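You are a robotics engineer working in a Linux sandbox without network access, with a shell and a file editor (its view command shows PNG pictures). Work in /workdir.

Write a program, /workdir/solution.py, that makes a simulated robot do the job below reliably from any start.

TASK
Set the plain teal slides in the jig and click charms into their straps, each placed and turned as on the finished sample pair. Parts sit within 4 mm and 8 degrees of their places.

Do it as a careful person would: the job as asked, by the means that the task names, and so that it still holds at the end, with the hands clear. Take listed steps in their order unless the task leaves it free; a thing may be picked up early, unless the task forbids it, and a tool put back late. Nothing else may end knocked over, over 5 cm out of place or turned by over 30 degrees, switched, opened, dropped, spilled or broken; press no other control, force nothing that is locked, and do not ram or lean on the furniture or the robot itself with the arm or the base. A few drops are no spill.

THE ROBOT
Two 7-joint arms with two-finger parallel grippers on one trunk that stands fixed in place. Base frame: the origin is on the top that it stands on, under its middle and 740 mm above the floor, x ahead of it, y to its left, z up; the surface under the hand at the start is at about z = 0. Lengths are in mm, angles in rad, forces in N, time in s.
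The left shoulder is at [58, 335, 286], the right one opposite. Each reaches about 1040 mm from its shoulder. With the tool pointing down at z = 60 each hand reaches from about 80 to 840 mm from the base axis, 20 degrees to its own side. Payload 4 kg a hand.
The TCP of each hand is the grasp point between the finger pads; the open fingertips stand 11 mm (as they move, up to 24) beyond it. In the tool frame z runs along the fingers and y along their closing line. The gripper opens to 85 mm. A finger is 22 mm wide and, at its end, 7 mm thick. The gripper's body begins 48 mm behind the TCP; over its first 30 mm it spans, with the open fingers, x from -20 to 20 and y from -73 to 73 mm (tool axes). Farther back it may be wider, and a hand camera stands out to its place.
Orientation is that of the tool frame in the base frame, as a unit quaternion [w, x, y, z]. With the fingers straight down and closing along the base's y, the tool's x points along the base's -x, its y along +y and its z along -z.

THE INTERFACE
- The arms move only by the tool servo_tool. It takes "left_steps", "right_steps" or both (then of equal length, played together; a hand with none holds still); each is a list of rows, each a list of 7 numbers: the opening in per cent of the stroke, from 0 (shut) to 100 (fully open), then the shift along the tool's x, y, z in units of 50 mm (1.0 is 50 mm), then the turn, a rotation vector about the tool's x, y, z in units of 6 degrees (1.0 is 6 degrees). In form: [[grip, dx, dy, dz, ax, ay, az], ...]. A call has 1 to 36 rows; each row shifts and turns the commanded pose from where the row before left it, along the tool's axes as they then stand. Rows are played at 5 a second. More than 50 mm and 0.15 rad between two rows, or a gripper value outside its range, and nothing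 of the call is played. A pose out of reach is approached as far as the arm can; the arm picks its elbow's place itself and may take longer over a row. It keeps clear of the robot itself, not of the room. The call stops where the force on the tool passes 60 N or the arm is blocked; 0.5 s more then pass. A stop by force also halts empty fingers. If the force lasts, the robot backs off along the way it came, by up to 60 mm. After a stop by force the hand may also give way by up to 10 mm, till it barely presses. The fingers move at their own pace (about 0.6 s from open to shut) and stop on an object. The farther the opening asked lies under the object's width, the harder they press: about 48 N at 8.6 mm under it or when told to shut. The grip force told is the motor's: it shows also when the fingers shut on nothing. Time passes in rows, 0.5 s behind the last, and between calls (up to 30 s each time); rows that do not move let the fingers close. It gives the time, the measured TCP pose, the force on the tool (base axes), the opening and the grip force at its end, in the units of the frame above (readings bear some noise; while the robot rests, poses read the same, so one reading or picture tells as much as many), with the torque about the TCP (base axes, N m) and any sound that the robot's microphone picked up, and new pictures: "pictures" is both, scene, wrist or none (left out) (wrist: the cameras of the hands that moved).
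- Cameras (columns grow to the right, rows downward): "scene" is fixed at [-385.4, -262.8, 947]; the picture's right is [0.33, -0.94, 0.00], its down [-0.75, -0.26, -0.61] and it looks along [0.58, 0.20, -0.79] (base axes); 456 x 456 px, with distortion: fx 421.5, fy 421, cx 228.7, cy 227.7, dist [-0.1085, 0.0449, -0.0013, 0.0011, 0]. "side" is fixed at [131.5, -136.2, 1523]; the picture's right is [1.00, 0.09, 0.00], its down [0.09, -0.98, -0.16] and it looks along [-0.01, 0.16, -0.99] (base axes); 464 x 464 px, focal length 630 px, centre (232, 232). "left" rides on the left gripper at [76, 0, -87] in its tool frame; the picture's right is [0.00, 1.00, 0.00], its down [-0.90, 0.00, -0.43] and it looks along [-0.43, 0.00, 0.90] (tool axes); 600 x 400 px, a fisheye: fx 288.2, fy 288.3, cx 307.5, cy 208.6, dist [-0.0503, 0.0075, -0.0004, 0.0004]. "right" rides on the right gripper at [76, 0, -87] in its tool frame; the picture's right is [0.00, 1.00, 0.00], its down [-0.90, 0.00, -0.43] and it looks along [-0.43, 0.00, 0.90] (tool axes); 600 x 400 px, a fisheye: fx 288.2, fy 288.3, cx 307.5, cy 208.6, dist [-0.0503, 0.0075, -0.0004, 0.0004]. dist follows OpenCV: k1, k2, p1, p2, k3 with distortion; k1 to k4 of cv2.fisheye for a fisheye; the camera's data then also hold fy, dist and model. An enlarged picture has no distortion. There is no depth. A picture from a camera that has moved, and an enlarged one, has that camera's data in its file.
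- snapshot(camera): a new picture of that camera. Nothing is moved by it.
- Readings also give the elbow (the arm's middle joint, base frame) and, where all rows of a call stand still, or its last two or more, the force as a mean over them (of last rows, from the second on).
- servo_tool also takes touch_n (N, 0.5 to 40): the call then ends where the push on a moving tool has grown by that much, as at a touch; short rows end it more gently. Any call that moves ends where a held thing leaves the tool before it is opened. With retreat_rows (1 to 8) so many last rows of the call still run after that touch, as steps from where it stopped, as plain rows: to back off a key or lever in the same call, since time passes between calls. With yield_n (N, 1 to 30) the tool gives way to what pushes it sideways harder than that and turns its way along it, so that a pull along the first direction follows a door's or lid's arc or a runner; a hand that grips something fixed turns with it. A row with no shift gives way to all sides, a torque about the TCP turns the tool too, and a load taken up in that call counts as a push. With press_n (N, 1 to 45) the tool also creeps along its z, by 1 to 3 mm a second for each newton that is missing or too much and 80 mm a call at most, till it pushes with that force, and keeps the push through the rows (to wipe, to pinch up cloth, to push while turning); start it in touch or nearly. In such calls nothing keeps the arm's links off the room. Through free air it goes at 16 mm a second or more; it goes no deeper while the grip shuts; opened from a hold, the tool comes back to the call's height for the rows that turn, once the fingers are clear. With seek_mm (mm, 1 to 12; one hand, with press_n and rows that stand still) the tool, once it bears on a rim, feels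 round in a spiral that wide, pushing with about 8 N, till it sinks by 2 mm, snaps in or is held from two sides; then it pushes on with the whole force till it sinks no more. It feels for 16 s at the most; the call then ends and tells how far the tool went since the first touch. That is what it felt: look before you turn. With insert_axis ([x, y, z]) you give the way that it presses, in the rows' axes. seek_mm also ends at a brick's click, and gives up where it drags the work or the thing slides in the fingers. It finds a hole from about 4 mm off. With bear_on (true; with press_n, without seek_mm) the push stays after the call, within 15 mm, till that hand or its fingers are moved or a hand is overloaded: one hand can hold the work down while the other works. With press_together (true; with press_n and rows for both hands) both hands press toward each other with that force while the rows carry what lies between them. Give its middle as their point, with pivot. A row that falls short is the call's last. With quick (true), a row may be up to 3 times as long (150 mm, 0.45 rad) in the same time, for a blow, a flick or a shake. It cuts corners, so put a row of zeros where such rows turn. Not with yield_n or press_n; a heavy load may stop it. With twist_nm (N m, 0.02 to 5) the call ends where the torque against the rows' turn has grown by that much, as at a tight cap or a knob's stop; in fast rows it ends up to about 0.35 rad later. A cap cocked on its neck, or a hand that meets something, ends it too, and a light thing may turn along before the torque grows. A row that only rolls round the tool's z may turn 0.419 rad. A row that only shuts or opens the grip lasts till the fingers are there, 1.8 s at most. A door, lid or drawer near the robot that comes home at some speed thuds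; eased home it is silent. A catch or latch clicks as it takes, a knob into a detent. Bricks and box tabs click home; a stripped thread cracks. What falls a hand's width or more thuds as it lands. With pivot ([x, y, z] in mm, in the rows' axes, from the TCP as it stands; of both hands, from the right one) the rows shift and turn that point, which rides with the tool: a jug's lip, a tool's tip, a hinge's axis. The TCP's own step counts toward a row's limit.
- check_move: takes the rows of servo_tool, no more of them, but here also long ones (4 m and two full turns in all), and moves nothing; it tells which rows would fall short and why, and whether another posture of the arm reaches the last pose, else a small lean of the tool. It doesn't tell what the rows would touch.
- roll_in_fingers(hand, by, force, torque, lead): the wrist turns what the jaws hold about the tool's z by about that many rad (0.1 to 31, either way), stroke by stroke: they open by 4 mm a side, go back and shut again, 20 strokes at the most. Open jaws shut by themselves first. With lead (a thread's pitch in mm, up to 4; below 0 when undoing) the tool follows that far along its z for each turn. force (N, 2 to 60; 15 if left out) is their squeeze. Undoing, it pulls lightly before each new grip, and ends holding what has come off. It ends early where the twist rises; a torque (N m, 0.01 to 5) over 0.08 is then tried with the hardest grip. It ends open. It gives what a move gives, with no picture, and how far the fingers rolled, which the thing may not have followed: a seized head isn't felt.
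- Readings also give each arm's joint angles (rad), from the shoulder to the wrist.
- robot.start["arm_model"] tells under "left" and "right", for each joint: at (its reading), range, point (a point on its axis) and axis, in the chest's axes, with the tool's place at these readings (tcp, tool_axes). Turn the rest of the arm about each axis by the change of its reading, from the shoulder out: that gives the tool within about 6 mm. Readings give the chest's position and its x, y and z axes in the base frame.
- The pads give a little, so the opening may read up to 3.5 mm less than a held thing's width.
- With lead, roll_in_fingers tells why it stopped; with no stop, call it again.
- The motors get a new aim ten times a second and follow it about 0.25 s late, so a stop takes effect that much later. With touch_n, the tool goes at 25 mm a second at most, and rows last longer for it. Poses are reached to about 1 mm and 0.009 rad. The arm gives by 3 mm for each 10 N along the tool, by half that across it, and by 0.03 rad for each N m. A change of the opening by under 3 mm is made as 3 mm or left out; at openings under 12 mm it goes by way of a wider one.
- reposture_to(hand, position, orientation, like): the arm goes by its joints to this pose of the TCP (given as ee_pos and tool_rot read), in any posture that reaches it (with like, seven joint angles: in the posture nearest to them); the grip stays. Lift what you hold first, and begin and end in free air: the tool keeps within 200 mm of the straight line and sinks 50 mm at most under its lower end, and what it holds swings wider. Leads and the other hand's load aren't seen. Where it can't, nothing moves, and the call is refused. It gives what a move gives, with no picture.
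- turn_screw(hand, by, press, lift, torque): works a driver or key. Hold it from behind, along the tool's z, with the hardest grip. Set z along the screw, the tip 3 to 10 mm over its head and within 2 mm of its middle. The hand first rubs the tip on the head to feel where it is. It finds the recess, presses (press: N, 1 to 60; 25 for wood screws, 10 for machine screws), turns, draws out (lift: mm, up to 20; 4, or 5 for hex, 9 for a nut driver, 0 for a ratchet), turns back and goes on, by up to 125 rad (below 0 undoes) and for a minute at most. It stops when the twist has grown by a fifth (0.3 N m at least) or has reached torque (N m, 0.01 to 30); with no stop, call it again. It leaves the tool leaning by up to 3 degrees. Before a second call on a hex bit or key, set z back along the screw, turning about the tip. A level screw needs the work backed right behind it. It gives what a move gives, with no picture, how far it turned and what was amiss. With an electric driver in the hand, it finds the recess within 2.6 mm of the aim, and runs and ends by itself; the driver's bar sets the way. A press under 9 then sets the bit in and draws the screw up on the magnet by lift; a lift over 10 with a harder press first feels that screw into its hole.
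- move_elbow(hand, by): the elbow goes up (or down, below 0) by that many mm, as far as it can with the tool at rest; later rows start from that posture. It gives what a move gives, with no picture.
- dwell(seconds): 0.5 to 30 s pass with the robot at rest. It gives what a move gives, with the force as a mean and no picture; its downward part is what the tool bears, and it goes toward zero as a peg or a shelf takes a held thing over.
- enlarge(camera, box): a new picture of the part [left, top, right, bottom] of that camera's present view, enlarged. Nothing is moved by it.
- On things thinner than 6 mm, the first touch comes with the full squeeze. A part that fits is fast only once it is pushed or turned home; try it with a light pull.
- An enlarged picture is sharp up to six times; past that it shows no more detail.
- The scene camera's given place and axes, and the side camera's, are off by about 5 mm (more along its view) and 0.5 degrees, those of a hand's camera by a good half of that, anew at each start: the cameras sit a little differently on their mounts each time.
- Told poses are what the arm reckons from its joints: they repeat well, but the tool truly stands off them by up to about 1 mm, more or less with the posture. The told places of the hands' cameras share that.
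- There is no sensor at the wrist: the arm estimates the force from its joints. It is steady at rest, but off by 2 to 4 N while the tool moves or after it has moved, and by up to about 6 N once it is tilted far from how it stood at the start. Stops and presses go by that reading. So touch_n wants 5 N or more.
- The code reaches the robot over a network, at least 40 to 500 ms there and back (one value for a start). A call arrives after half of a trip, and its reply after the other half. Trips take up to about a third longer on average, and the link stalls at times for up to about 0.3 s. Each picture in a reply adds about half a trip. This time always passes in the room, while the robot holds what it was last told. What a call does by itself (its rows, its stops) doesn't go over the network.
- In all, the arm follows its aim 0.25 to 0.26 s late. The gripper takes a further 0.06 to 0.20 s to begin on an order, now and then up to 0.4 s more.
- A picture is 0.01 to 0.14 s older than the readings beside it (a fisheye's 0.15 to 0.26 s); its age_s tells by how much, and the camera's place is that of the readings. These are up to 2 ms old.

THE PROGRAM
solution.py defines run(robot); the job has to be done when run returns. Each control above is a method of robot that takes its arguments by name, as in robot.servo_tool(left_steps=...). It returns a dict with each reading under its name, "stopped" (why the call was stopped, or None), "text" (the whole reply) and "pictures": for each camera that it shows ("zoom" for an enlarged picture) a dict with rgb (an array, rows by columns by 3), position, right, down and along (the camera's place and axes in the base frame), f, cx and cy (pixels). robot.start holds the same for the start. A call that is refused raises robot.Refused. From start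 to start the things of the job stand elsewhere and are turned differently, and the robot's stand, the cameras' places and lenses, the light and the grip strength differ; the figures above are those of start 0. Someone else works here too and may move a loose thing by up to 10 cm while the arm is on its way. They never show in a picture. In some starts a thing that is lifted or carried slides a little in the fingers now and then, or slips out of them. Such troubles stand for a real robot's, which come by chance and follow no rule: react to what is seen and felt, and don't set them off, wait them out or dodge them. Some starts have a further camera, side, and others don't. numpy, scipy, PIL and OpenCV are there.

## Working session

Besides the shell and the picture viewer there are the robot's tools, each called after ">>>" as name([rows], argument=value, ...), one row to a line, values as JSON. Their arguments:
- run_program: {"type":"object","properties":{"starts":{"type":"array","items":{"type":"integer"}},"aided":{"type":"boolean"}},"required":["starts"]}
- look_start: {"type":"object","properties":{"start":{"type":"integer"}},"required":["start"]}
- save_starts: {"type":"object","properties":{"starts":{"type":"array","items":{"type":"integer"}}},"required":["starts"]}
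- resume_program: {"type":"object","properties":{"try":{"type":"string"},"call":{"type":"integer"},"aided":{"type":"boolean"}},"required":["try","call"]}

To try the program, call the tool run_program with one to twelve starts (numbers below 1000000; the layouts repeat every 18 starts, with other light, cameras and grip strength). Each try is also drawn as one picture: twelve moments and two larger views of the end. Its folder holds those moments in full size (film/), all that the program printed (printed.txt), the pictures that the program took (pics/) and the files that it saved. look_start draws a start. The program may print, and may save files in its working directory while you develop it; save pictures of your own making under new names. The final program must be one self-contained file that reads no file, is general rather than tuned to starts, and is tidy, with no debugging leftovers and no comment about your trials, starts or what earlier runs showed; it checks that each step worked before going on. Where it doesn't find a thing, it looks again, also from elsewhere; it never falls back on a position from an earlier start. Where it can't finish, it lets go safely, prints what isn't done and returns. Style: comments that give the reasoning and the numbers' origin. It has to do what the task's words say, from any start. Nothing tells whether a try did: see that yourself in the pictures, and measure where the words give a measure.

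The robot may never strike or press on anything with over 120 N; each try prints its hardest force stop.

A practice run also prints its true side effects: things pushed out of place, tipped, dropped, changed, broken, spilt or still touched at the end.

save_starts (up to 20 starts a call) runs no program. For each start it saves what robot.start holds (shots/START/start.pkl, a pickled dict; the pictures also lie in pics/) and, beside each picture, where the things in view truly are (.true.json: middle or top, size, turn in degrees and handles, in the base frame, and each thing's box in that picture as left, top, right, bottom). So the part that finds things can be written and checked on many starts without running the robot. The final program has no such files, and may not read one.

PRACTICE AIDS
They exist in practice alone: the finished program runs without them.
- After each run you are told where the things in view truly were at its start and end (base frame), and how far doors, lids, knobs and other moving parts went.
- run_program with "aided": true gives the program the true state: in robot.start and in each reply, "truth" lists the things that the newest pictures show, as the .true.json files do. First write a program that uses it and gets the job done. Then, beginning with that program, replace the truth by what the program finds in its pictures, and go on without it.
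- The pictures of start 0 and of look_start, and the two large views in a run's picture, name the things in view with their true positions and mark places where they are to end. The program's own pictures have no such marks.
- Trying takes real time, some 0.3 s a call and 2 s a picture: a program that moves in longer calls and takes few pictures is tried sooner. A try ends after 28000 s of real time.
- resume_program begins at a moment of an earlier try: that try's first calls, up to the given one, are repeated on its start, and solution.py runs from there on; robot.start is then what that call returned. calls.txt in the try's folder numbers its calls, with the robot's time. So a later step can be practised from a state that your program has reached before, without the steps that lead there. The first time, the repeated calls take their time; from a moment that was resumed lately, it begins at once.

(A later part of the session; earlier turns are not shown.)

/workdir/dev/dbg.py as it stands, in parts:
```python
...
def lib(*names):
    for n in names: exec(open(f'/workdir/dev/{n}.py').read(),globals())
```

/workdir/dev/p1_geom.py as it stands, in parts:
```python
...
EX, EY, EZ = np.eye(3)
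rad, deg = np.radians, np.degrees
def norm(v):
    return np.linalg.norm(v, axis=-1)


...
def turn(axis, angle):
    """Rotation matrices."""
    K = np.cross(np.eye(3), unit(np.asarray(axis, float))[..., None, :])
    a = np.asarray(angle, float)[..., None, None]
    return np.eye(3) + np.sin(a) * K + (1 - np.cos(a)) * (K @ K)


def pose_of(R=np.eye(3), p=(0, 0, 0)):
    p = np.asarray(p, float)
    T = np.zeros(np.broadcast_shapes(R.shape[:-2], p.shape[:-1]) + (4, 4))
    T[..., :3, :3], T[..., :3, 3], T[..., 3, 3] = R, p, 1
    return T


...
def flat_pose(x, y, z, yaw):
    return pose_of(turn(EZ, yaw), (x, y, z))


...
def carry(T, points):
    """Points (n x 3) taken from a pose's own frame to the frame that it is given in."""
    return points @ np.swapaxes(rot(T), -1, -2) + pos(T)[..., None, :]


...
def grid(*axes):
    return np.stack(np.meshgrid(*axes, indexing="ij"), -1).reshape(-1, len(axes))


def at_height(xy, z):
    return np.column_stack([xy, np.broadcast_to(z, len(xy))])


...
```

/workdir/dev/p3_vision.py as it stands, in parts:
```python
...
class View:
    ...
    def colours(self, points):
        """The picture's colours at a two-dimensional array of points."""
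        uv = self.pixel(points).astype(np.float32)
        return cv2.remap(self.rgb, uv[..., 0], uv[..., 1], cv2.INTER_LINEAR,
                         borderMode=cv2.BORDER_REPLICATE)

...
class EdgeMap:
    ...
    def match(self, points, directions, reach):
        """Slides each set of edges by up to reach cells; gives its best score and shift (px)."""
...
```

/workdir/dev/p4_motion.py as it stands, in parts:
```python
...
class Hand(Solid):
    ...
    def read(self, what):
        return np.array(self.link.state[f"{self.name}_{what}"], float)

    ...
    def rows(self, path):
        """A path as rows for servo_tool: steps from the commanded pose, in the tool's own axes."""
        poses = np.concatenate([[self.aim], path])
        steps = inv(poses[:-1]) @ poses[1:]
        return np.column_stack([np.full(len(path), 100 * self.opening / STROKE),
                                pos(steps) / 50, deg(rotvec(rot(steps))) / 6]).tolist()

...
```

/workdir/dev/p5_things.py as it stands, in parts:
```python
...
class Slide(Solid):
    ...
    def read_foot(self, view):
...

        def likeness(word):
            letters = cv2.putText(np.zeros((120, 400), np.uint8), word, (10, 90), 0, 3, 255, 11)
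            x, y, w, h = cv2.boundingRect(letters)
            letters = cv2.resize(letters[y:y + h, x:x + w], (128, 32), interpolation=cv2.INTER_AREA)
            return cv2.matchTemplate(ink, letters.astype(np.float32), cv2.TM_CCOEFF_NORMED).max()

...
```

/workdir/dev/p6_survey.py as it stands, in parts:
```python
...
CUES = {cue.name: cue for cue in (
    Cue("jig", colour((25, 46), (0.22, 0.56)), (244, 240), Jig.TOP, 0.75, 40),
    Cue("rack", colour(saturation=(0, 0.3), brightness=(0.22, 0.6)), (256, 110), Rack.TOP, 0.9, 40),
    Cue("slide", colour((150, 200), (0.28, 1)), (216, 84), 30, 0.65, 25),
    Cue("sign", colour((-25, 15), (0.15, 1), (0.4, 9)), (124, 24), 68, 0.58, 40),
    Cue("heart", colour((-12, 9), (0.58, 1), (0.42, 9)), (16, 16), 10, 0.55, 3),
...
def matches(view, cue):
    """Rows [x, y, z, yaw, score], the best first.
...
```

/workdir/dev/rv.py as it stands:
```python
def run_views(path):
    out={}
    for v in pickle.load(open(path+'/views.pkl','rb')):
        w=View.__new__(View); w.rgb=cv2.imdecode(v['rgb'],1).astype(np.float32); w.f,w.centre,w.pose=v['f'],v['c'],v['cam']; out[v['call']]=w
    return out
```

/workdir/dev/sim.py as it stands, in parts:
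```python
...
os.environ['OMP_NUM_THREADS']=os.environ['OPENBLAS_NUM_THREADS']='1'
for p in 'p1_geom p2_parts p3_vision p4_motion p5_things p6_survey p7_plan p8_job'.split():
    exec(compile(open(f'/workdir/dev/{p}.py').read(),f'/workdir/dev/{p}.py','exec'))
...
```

```bash
cd /workdir; for s in 0 14 9; do echo == $s; grep -v "=====\|inspect\|flat\|sample" runs/028_start$s/printed.txt | cut -c1-200 | grep -v "^ *[0-9]* *[0-9]* refit Jig" | head -60; done
```

```text
== 0
  22    35 slide 1 False [387.5 457.9  -0. ] -123.49
  25    39 slide -1 False [232.9 221.6  -0. ] -9.26
  29    45 slide 1 True [577.7  97.6  -0. ] 0.23
  32    50 slide -1 True [576.9  -9.4   0. ] -0.01
  43    75 sign [ 580.  -176.    68.     1.5    0.5] [ 580.  -176.    68.     1.6    0.7] 0.014545845
  61   109 charm heart [ 294. -284.   10.] 0.95 [ 291.3 -287.8    7.2] [0.5 0.5 0.7]
  68   120 charm heart [158. -58.  10.] 0.91 [154.1 -51.4  10.1] [ 0.5 -0.9  0. ]
  74   133 charm flower [350. -90.  12.] 0.96 [350.9 -89.4   8.2] [0. 0. 1.]
  80   140 charm flower [458. -94.  12.] 0.92 [456.5 -94.    8.2] [0. 0. 1.]
  86   149 charm star [ 246. -240.   10.] 0.94 [ 247.1 -239.1    7.8] [-0. -0.  1.]
  96   169 charm star [  66. -210.   10.] 1.0 [  66.5 -209.9    7.9] [-0.  0.  1.]
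 102   177 charm fish [186. -92.  10.] 0.95 [190.7 -90.5   7.6] [-1.  -0.3 -0. ]
 108   185 charm fish [ 162. -288.   10.] 0.98 [ 163.9 -285.2    7. ] [-0.6 -0.8  0. ]
 108   185 take right slide right -0.17 lean 0.0 width 78.0
 114   202 refit right slide [ 1.4  0.6 -0.9] [ 0.6 -1.8  0.1] 0.95 222 0
 117   210 shut 0.73 49.1 12.5
 121   214 refit right slide [-0.9  2.4  3.1] [0.1 2.1 0.4] 0.87 204 0
 123   219 seat short 4.99
 128   225 refit right slide [ 0.6 -1.6 -0. ] [ 0.  -0.  -0.3] 0.88 269 0
 128   225 misfit right slide [-0.3 -1.5 -0. ] -0.34 abs [309.4  -8.7   9. ] [309.8  45.8   0. ]
 128   225     truth plain teal right-foot slide [310.0, -9.0, 39.0] -90.0 0
 128   225 take left slide left -0.52 lean 0.0 width 78.0
 134   238 refit left slide [-1.5 -0.5 -1.8] [-1.6  0.6  0.2] 0.93 220 0
 137   246 shut 0.89 48.8 11.3
 142   255 refit left slide [-2.4 -0.3  3.6] [-0.6  2.1  0.2] 0.93 206 0
 144   260 seat short 3.86
 149   268 refit left slide [ 1.5 -0.2 -0. ] [-0.  -0.  -0.1] 0.9 271 0
 149   268 misfit left slide [1.3 0.6 0. ] -0.19 abs [311.3  98.6   9. ] [310.1  45.    0. ]
 149   268     truth plain teal left-foot slide [312.0, 98.0, 39.0] -90.0 0
 152   271 refit right slide [-0.2 -0.4  0. ] [-0.   0.   0.6] 0.87 269 0
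 152   271 misfit right slide [-1.2 -1.7  0. ] 0.18 abs [309.2  -9.1   9. ] [310.4  45.7   0. ]
 152   271     truth plain teal right-foot slide [310.0, -9.0, 39.0] -90.0 0
 152   271 take right slide left -0.07 lean 0.0 width 78.0
 156   279 refit right slide [ 1.7 -0.4 -1.8] [ 1.  -1.8  0.2] 0.96 219 0
 159   286 shut 0.78 48.8 12.3
 163   290 refit right slide [-0.6  0.1  2.8] [-0.5  2.  -0. ] 0.91 198 0
 165   295 seat short 3.53
 170   302 refit right slide [0.7 0.1 0. ] [ 0.   0.  -0.6] 0.88 270 0
 170   302 misfit right slide [ 2.4  0.1 -0. ] -0.29 abs [312.8  -7.6   9. ] [310.4  45.3  -0. ]
 170   302     truth plain teal right-foot slide [313.0, -8.0, 39.0] -90.0 0
 170   302 take right slide left -0.07 lean 0.0 width 78.0
 174   309 refit right slide [ 1.2 -0.7 -1.9] [ 0.9 -1.7  0.8] 0.95 220 0
 177   316 shut 0.67 48.8 12.6
 181   320 refit right slide [-0.8  0.2  2.8] [-0.6  1.9  0.1] 0.93 212 0
 183   324 seat short 3.68
 188   332 refit right slide [-0.2 -0.7 -0. ] [-0.  -0.  -0.4] 0.85 271 0
 188   332 misfit right slide [ 1.2 -1.6  0. ] 0.37 abs [311.3  -9.2   9. ] [310.1  45.5  -0. ]
 188   332     truth plain teal right-foot slide [312.0, -9.0, 39.0] -90.0 0
 191   336 refit left slide [-0.2 -0.1 -0. ] [-0. -0. -0.] 0.9 271 0
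 191   336 misfit left slide [1.3 0.6 0. ] -0.17 abs [311.1  98.5   9. ] [309.8  44.9  -0. ]
 191   336     truth plain teal left-foot slide [312.0, 98.0, 39.0] -90.0 0
Not done: the heart charm on the left slide is not clicked in; the heart charm on the right slide is not clicked in; the flower charm on the left slide is not clicked in; the flower charm on the right
 193   342 real 559 cpu 63
== 14
  16    26 slide -1 False [248.2 135.9  -0. ] 8.04
  19    30 slide 1 False [258.4 350.   -0. ] 134.81
  22    35 slide -1 True [ 577.  -109.6   -0. ] -0.95
  25    39 slide 1 True [575.   -1.2   0. ] 0.24
  36    64 sign [ 580.  -276.    68.     1.5    0.5] [ 580.  -276.    68.     1.6    0.8] 0.012422524
  54    95 charm heart [ 508. -260.   10.] 0.92 [ 504.5 -258.1    7.3] [ 0.6 -0.3  0.7]
  62   112 charm heart [ 128. -118.   10.] 0.85 [ 124.6 -117.7    9.9] [ 0.9 -0.5  0. ]
  68   127 charm flower [ 190. -364.   12.] 0.72 [ 193.9 -358.3    7.8] [0. 0. 1.]
  74   141 charm flower [ 66. -64.  12.] 0.63 [ 70.1 -62.9   7.9] [-0. -0.  1.]
  80   154 charm star [ 122. -260.   10.] 0.85 [ 123.8 -260.    10.4] [ 0. -0. -1.]
  88   170 charm star [ 380. -358.   10.] 0.99 [ 381.2 -357.5    7.8] [-0. -0.  1.]
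  94   177 charm fish [ 316. -192.   10.] 0.89 [ 315.9 -194.     9.6] [ 0.  0. -1.]
 100   185 charm fish [ 396. -182.   10.] 0.85 [ 395.6 -190.     6.8] [ 0.4  0.9 -0. ]
 100   185 take right slide right -0.16 lean 0.0 width 78.0
 104   192 refit right slide [ 2.8 -0.9 -1. ] [ 1.4 -1.4 -0.1] 0.96 218 0
 107   200 shut 1.27 48.0 12.2
 111   205 refit right slide [0.7 1.4 2.4] [-0.3  1.7  0.3] 0.83 214 0
 113   210 seat short 4.44
 118   217 refit right slide [ 0.8 -0.7 -0. ] [ 0.  -0.  -0.7] 0.83 271 0
 118   217 misfit right slide [0.2 0.9 0. ] -0.62 abs [ 310.8 -108.2    9. ] [310.7 -56.1  -0. ]
 118   217     truth plain teal right-foot slide [311.0, -107.0, 39.0] -90.0 0
 118   217 take left slide right -0.5 lean 11.0 width 78.0
 123   226 refit left slide [ 0.9  1.7 -1.2] [0.9 1.2 0.3] 0.9 207 0
 126   234 shut 0.82 48.0 11.1
 131   243 refit left slide [-2.6 -1.8  3.1] [-0.4  2.8  1.8] 0.76 198 6
 133   249 seat short 3.58
 138   256 refit left slide [3.5 1.2 0. ] [-0.   0.  -0.3] 0.88 269 0
 138   256 misfit left slide [3.4 1.7 0. ] -0.47 abs [314.2  -1.8   9. ] [310.9 -56.5  -0. ]
 138   256     truth plain teal left-foot slide [314.0, -1.0, 39.0] -91.0 0
 138   256 take left slide right -0.05 lean 0.0 width 78.0
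 142   261 refit left slide [ 0.9 -0.7 -0.4] [-0.5 -1.4 -0.2] 0.94 213 0
 145   269 shut 0.73 48.0 9.5
 149   272 refit left slide [-1.2  2.2  1.7] [0.9 1.7 0. ] 0.81 220 0
 151   277 seat short 4.1
 156   283 refit left slide [ 0.4 -1.3 -0. ] [ 0.  -0.  -0.3] 0.84 269 0
 156   283 misfit left slide [ 0.9 -1.9  0. ] -0.41 abs [312.   -5.4   9. ] [311.1 -56.5  -0. ]
 156   283     truth plain teal left-foot slide [312.0, -4.0, 39.0] -90.0 0
 156   283 take left slide right -0.05 lean 0.0 width 78.0
 160   289 refit left slide [ 1.4 -0.3 -1.5] [ 0.3 -1.8  0.4] 0.94 217 0
 163   297 shut 0.57 47.6 9.5
 167   300 refit left slide [-0.   1.6  3.2] [0.1 1.3 0.5] 0.81 213 0
 169   305 seat short 4.2
 174   311 refit left slide [ 0. -1. -0.] [-0.   0.  -0.6] 0.88 269 0
 174   311 misfit left slide [ 1.2 -1.3  0. ] -0.18 abs [312.5  -4.8   9. ] [311.2 -56.5  -0. ]
 174   311     truth plain teal left-foot slide [312.0, -3.0, 39.0] -91.0 0
 177   315 refit right slide [ 0.4  0.1 -0. ] [ 0.  -0.  -0.1] 0.8 271 0
 177   315 misfit right slide [0.1 0.8 0. ] -0.69 abs [ 311.2 -108.1    9. ] [311.2 -55.9  -0. ]
 177   315     truth plain teal right-foot slide [311.0, -107.0, 39.0] -90.0 0
 180   318 refit left slide [-0.2  0.8 -0. ] [-0.   0.  -0.3] 0.83 270 0
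 180   318 misfit left slide [ 1.3 -1.1  0. ] -0.38 abs [312.2  -4.    9. ] [310.8 -55.9  -0. ]
 180   318     truth plain teal left-foot slide [312.0, -3.0, 39.0] -91.0 0
 180   318 take left slide right -0.07 lean 0.0 width 78.0
 184   325 refit left slide [ 1.5 -0.8 -1.7] [ 0.2 -1.8  0.2] 0.94 217 0
 187   332 shut 0.86 48.0 12.0
 191   336 refit left slide [0.1 1.1 2.4] [0.2 1.1 0.4] 0.84 218 0
 193   340 seat short 3.58
 198   347 refit left slide [-0.  -0.8 -0. ] [-0. -0.  0.] 0.89 269 0
 198   347 misfit left slide [ 1.  -0.9  0. ] 0.08 abs [312.4  -4.5   9. ] [311.4 -56.6  -0. ]
 198   347     truth plain teal left-foot slide [312.0, -3.0, 39.0] -90.0 0
Not done: the heart charm on the right slide is not clicked in; the heart charm on the left slide is not clicked in; the flower charm on the right slide is not clicked in; the flower charm on the left
== 9
  20    30 slide 1 False [271.9 442.9  -0. ] 25.27
  24    36 slide -1 False [271.7 238.4  -0. ] 173.46
  27    42 slide 1 True [576.9  98.8  -0. ] -0.21
  30    46 slide -1 True [577.2  -7.5   0. ] 0.44
  41    70 sign [ 580.  -176.    68.     1.5    0.5] [ 580.  -176.    68.     1.6    0.8] 0.0121378
  59   100 charm heart [216. -92.  10.] 0.73 [216.5 -88.9   6.9] [-0.3 -0.7  0.7]
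  65   114 charm heart [362. -86.  10.] 0.91 [364.  -84.1   6.2] [-0.5 -0.6  0.6]
  71   126 charm flower [ 350. -276.   12.] 0.95 [ 349.6 -274.8    7.9] [0. 0. 1.]
  77   133 charm flower [ 242. -300.   12.] 0.94 [ 243.3 -299.1    7.9] [0. 0. 1.]
  83   141 charm star [ 502. -118.   10.] 0.97 [ 500.4 -119.4    8.1] [0. 0. 1.]
  89   149 charm star [118.  18.  10.] 0.71 [119.2  16.6   8.1] [-0. -0.  1.]
  96   164 charm fish [ 154. -110.   10.] 0.92 [ 150.2 -113.     7.3] [0.1 1.  0. ]
 104   181 charm fish [ 110. -218.   10.] 0.91 [ 107.7 -223.5    7.1] [-0.  1. -0.]
 104   181 take right slide right -0.24 lean 0.0 width 78.0
 110   197 refit right slide [ 0.6  0.4 -0.7] [ 1.2  0.9 -0.3] 0.9 219 0
 113   206 shut 0.97 48.1 9.8
 118   216 refit right slide [-0.7  1.3  1.6] [1.1 1.6 0.2] 0.86 216 1
 120   220 seat short 2.78
 125   228 refit right slide [ 1.1 -0.7 -0. ] [ 0.  -0.  -0.2] 0.82 270 0
 125   228 misfit right slide [0.8 0.6 0. ] -0.21 abs [312.   -7.4   9. ] [311.3  45.   -0. ]
 125   228     truth plain teal right-foot slide [312.0, -7.0, 39.0] -90.0 0
 125   228 take left slide left -0.73 lean 8.0 width 78.0
 131   240 refit left slide [ 0.9  1.1 -0.9] [ 0.1 -1.2 -0.1] 0.85 231 0
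 134   248 shut 1.29 48.5 12.6
 138   254 refit left slide [ 1.5 -1.6  3. ] [-0.9  1.7  0. ] 0.81 220 0
 140   258 seat short 3.54
 145   265 refit left slide [-1.2  1.3 -0. ] [ 0.  -0.  -0.5] 0.89 271 0
 145   265 misfit left slide [ 0.1  1.2 -0. ] -0.67 abs [310.1  99.3   9. ] [310.1  45.1  -0. ]
 145   265     truth plain teal left-foot slide [311.0, 98.0, 39.0] -90.0 0
 148   269 refit right slide [-0.3  0.7 -0. ] [0.  0.  0.2] 0.88 271 0
 148   269 misfit right slide [1.2 0.6 0. ] -0.15 abs [311.7  -6.7   9. ] [310.5  45.8  -0. ]
 148   269     truth plain teal right-foot slide [312.0, -7.0, 39.0] -90.0 0
 151   272 refit left slide [ 0.3 -0.2 -0. ] [ 0. -0. -0.] 0.89 271 0
 151   272 misfit left slide [0.4 1.2 0. ] -0.71 abs [310.4  99.1   9. ] [310.1  45.   -0. ]
 151   272     truth plain teal left-foot slide [311.0, 98.0, 39.0] -90.0 0
Not done: the heart charm on the left slide is not clicked in; the heart charm on the right slide is not clicked in; the flower charm on the left slide is not clicked in; the flower charm on the right
 153   280 real 441 cpu 69
```

```bash
cd /workdir && grep -v "^  File\|^    [a-z~^ ]" runs/028_start3/printed.txt | cut -c1-200 | head -120
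```

```text
  13    15 inspect left [330.   0.   0.] 400
  16    18 inspect left [312.  48.   9.] 196
  16    18 flat [310.   45.1  -0. ] -0.1 [0.97, 0.56, 0.26, 0.25]
  19    22 inspect left [328. 212.  30.] 141
  19    22 flat [326.1 211.   -0. ] 172.6 [0.77, 0.38, 0.37, 0.36]
  19    22 slide -1 False [326.1 211.   -0. ] 172.62
  22    26 inspect left [576.  96.  30.] 141
  22    26 flat [574.1  97.4   0. ] -0.2 [0.6, 0.41, 0.36, 0.34]
  22    26 slide 1 True [574.1  97.4   0. ] -0.16
  25    29 inspect left [572. -12.  30.] 141
  25    29 flat [574.1  -8.8  -0. ] -0.1 [0.5, 0.4, 0.33, 0.33]
  25    29 slide -1 True [574.1  -8.8  -0. ] -0.06
  28    32 inspect left [400   0   0] 200
  31    37 inspect left [110   0   0] 200
  34    41 inspect left [400 300   0] 200
  37    44 inspect left [348. 468.  30.] 141
  37    44 flat [346.3 476.1  -0. ] -78.2 [0.86, 0.43, 0.34, 0.27]
  37    44 slide 1 False [346.3 476.1  -0. ] -78.23
  41    54 inspect left [ 316. -156.   14.] 164
  41    54 flat [ 316.2 -159.9   -0. ] 0.0 [0.9, 0.9, 0.16, 0.16]
  47    69 inspect right [ 580. -176.   68.] 140
  50    72 inspect right [ 580. -176.   68.] 140
  50    72 sign [ 580.  -176.    68.     1.5    0.5] [ 540.  -136.    68.     2.4    0.5] 0.007951837
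  53    76 inspect right [690   0   0] 200
  56    80 inspect right [ 690 -300    0] 200
  59    83 inspect right [ 512. -132.   68.] 140
  62    86 inspect right [484. -92.  68.] 140
  62    86 sign [484.  -92.   68.    1.7   0.5] [480.  -80.   68.    1.8   0.3] 0.008431539
  68    92 sample flower charm 0.88 [588.7  82.9  62.2] -30.2
  68    92 sample fish charm 0.84 [588.7 112.9  62.3] -90.5
  68    92 sample heart charm 0.96 [625.   83.3  62.2] -89.7
  68    92 sample star charm 0.74 [624.9 113.   62.4] -89.9
  74   101 sample fish charm 0.94 [589.1 -22.8  65.3] -90.3
  74   101 sample heart charm 0.99 [589.2   6.5  65.2] -90.1
  74   101 sample star charm 0.98 [624.9 -22.7  65.6] -162.0
  74   101 sample flower charm 0.99 [624.9   6.6  65.5] -150.0
  80   113 charm heart [144.   8.  10.] 0.96 [141.5   4.5   7.2] [0.4 0.5 0.7]
  86   122 charm heart [ 586. -180.   10.] 0.55
  92   136 charm heart [ 604. -214.   10.] 0.55
  96   150 inspect right [110 300   0] 200
 102   158 charm heart [ 604. -140.   10.] 0.55
 105   169 inspect right [ 400 -300    0] 200
 111   174 charm heart [ 588. -208.   10.] 0.55
 117   188 charm heart [ 590. -242.   10.] 0.55
 120   199 inspect right [ 110 -300    0] 200
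 127   210 charm heart [ 374. -560.   10.] 0.55
 132   224 inspect left [690 300   0] 200
 140   234 charm heart [ 604. -166.   10.] 0.55
 147   255 charm heart [ 372. -562.   10.] 0.55
 150   266 inspect right [400   0   0] 200
 157   280 charm heart [ 228. -610.   10.] 0.55
 160   292 inspect right [110   0   0] 200
 166   304 charm heart [ 324. -610.   10.] 0.55
 171   320 inspect left [400 300   0] 200
 179   329 charm heart [ 602. -214.   10.] 0.55
 182   341 inspect right [110 300   0] 200
 188   348 charm heart [ 586. -180.   10.] 0.55
 194   376 charm flower [ 462. -246.   12.] 0.72 [ 462.3 -244.3    7.8] [-0.  0.  1.]
 200   387 charm flower [ 242. -258.   12.] 0.96 [ 242.5 -253.6    7.9] [0. 0. 1.]
 206   399 charm star [412. -98.  10.] 0.99 [410.6 -91.9  10.4] [-0. -1.  0.]
 212   409 charm star [ 136. -256.   10.] 0.96 [ 139.7 -256.2    7.8] [-0. -0.  1.]
Traceback (most recent call last):
RuntimeError: dev time limit
Traceback (most recent call last):
RuntimeError: dev time limit

 217   426 real 735 cpu 183
```

```bash
cd /workdir && cat dev/rv.py dev/h.py /tmp/t4.py; python /tmp/t4.py runs/028_start3 47 50 59 62
```

```text
def run_views(path):
    out={}
    for v in pickle.load(open(path+'/views.pkl','rb')):
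        w=View.__new__(View); w.rgb=cv2.imdecode(v['rgb'],1).astype(np.float32); w.f,w.centre,w.pose=v['f'],v['c'],v['cam']; out[v['call']]=w
    return out
exec(open('/workdir/dev/p1_geom.py').read()); exec(open('/workdir/dev/dbg.py').read()); lib('p2_parts','p3_vision','p4_motion')
def logs(pat='*'):
    for f in sorted(glob.glob(f'/workdir/data/log_{pat}.pkl')): yield f.split('log_')[-1][:-4],pickle.load(open(f,'rb'))
def V(v): return View(v['pic'],v['pose'])
def groups(d,word='charm'):
    g={}
    for v in d['views']:
        if word in v['tag']: g.setdefault((v['tag'].split()[0],tuple(v['p']),v['hand']),[]).append(v)
    return g
def flat(view,T,xr,yr,res):
    X=grid(np.arange(yr[1],yr[0],-res),np.arange(xr[0],xr[1],res))[:,::-1].reshape(-1,len(np.arange(xr[0],xr[1],res)),2)
    P=np.dstack([X,np.zeros(X.shape[:2])])@rot(T).T+pos(T)
    return view.colours(P),view.shows(P)
def gridded(im,xr,yr,res,step=10):
    im=np.ascontiguousarray(np.clip(im,0,255).astype(np.uint8)[:,:,::-1])
    for a in range(-500,500,step):
        x=int(round((a-xr[0])/res)); y=int(round((yr[1]-a)/res))
        if 0<=x<im.shape[1]: im[::4,x]=(255,0,255); cv2.putText(im,str(a),(x+2,12),0,.35,(0,0,255))
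        if 0<=y<im.shape[0]: im[y,::4]=(255,0,255); cv2.putText(im,str(a),(2,y-2),0,.35,(0,0,255))
    return im
exec(open('/workdir/dev/h.py').read()); exec(open('/workdir/dev/rv.py').read())
d=pickle.load(open(sys.argv[1]+'/views.pkl','rb')); want=list(map(int,sys.argv[2:])); ims=[]
for c in want:
    vs=[v for v in d if v['call']==c]; v=vs[0]
    w=View.__new__(View); w.rgb=cv2.imdecode(v['rgb'],1).astype(np.float32); w.f,w.centre,w.pose=v['f'],v['c'],v['cam']
    im=np.ascontiguousarray(w.rgb.astype(np.uint8)[:,:,::-1])
    for v,col in zip([v for v in vs if v['e'] is not None],[(255,0,255),(0,0,255),(255,0,0)]): im=draw(w,v['e'],v['pose'],col,im)
    s=760/max(im.shape[:2]); im=cv2.resize(im,None,fx=s,fy=s); o=np.zeros((760,760,3),np.uint8); o[:im.shape[0],:im.shape[1]]=im[:760,:760]; cv2.putText(o,str(c),(5,25),0,.8,(0,255,255),2); ims.append(o)
while len(ims)%2: ims.append(0*ims[0])
cv2.imwrite('/tmp/a.png',np.vstack([np.hstack(ims[i:i+2]) for i in range(0,len(ims),2)]))
```

View /tmp/a.png

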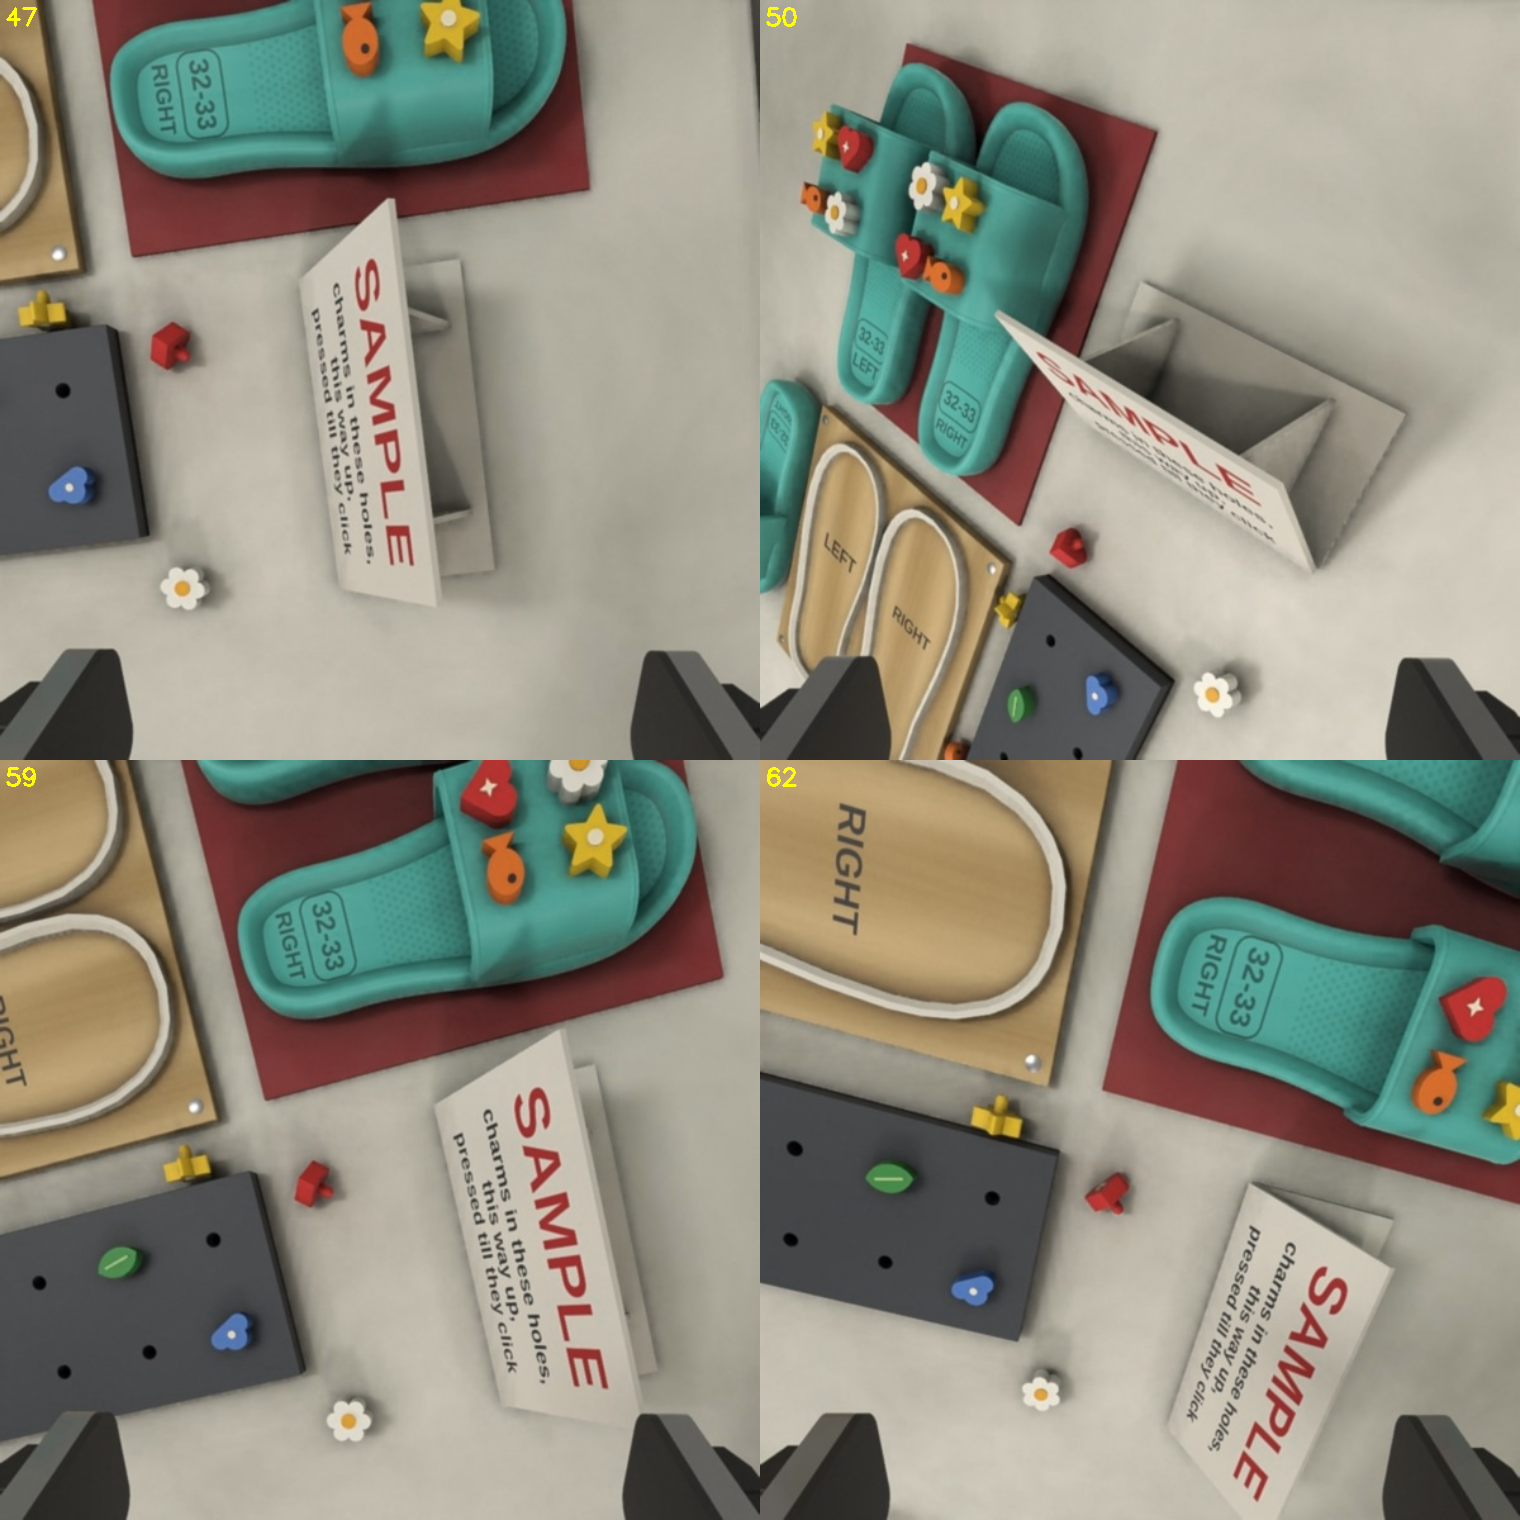

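```bash
cd /workdir && cat dev/ed.py; cat > /tmp/t5.py <<'EOF'
exec(open('/workdir/dev/h.py').read()); exec(open('/workdir/dev/rv.py').read())
def note(*a): pass
lib('p5_things','p6_survey')
import re
def likeness(view, pose, word, size, show=None):
    place = at_height(grid(np.arange(34, -34, -1) / 32, np.arange(84, -84, -1) / 128) * size, 0)
    ink = -view.colours(carry(pose, place).reshape(68, -1, 3))[..., 1]
    if show is not None: show.append(-ink.copy())
    ink -= cv2.GaussianBlur(ink, (0, 0), 10)
    letters = cv2.putText(np.zeros((120, 500), np.uint8), word, (10, 90), 0, 3, 255, 11)
    x, y, w, h = cv2.boundingRect(letters)
    letters = cv2.resize(letters[y:y + h, x:x + w], (128, 32), interpolation=cv2.INTER_AREA)
    return cv2.matchTemplate(ink, letters.astype(np.float32), cv2.TM_CCOEFF_NORMED).max()
show=[]
for r in sorted(glob.glob('/workdir/runs/019_*')+glob.glob('/workdir/runs/028_*')):
    vs=run_views(r)
    for l in open(r+'/printed.txt'):
        m=re.match(r' *(\d+) +\d+ inspect \w+ \[(.*)\] 140',l)
        if not m: continue
        v=vs[int(m[1])]; p=np.array(m[2].split(),float); rows=matches(v,CUES['sign']); rows=rows[norm(rows[:,:2]-p[:2])<62]
        if not len(rows): print(r,m[1],'none'); continue
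        row=rows[0]; out=[]
        for size in((22,124),(20,120),(24,128),(22,130)):
          out.append(max(likeness(v,flat_pose(*row[:3],row[3]+a)@pose_of(turn(EY,-rad(60))),'SAMPLE',size,show if size==(22,124) and np.cos(row[3]+a)>0 else None) for a in(-np.pi/2,np.pi/2)))
        print(r[-12:],m[1],row.round(2),np.round(out,2))
while len(show)%4: show.append(0*show[0])
cv2.imwrite('/tmp/a.png',cv2.resize(np.vstack([np.hstack(show[i:i+4]) for i in range(0,len(show),4)]),None,fx=2,fy=2))
EOF
sed -i 's/^def likeness/np.set_printoptions(precision=2,suppress=True)\ndef likeness/' /tmp/t5.py; python /tmp/t5.py
```

```text
def sub(path,old,new,count=1):
    path='/workdir/dev/'+path; s=open(path).read(); assert old in s,(path,old[:60]); open(path,'w').write(s.replace(old,new,count))
def cut(path,a,b,new):
    path='/workdir/dev/'+path; s=open(path).read(); i=s.index(a); j=len(s) if b is None else s.index(b,i); open(path,'w').write(s[:i]+new+s[j:])
s/019_start0 40 [ 580.   -176.     68.      1.47    0.55] [0.43 0.38 0.42 0.39]
s/019_start0 43 [ 580.   -172.     68.      1.57    0.78] [0.6  0.45 0.69 0.75]
/019_start12 34 [ 528.   -372.     68.      1.57    0.6 ] [0.65 0.5  0.72 0.73]
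/019_start12 37 [ 552.   -316.     68.      0.42    0.59] [0.23 0.22 0.2  0.19]
/019_start14 33 [ 580.   -276.     68.      1.47    0.53] [0.44 0.39 0.41 0.39]
/019_start14 36 [ 580.   -276.     68.      1.57    0.83] [0.61 0.47 0.69 0.74]
s/019_start2 35 [580.   -72.    68.     1.47   0.54] [0.42 0.39 0.41 0.35]
/workdir/runs/019_start2 39 none
s/019_start2 54 [540.    28.    68.     3.04   1.27] [0.2  0.2  0.2  0.21]
s/019_start2 57 [580.   -76.    68.     1.47   0.51] [0.27 0.26 0.26 0.25]
s/019_start5 52 [ 528.   -324.     68.      1.47    0.55] [0.4  0.44 0.33 0.32]
/workdir/runs/019_start5 55 none
s/019_start5 64 [596.     0.    68.     3.04   0.97] [0.22 0.21 0.22 0.21]
s/019_start5 67 [620.   -24.    68.     2.51   0.5 ] [0.19 0.18 0.19 0.18]
s/019_start7 46 [580.    24.    68.     1.47   0.53] [0.41 0.33 0.44 0.4 ]
s/019_start7 49 [568.    84.    68.     3.04   0.72] [0.23 0.23 0.24 0.24]
s/028_start0 40 [ 580.   -172.     68.      1.47    0.54] [0.41 0.38 0.41 0.39]
s/028_start0 43 [ 580.   -172.     68.      1.57    0.77] [0.59 0.45 0.69 0.74]
/028_start14 33 [ 580.   -276.     68.      1.47    0.54] [0.43 0.39 0.41 0.39]
/028_start14 36 [ 580.   -276.     68.      1.57    0.83] [0.59 0.47 0.7  0.75]
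s/028_start3 47 [ 580.   -176.     68.      1.47    0.53] [0.43 0.38 0.42 0.4 ]
s/028_start3 50 [ 560.   -120.     68.      3.04    1.08] [0.19 0.21 0.22 0.23]
s/028_start3 59 [532.   -76.    68.     3.04   1.34] [0.16 0.16 0.16 0.16]
s/028_start3 62 [520.   -52.    68.     3.04   1.32] [0.2  0.18 0.21 0.19]
s/028_start9 38 [ 580.   -176.     68.      1.47    0.53] [0.43 0.39 0.39 0.36]
s/028_start9 41 [ 580.   -176.     68.      1.57    0.82] [0.6  0.47 0.71 0.76][ WARN:0@26.255] global loadsave.cpp:1063 imwrite_ Unsupported depth image for selected encoder is fallbacked to CV_8U.
```

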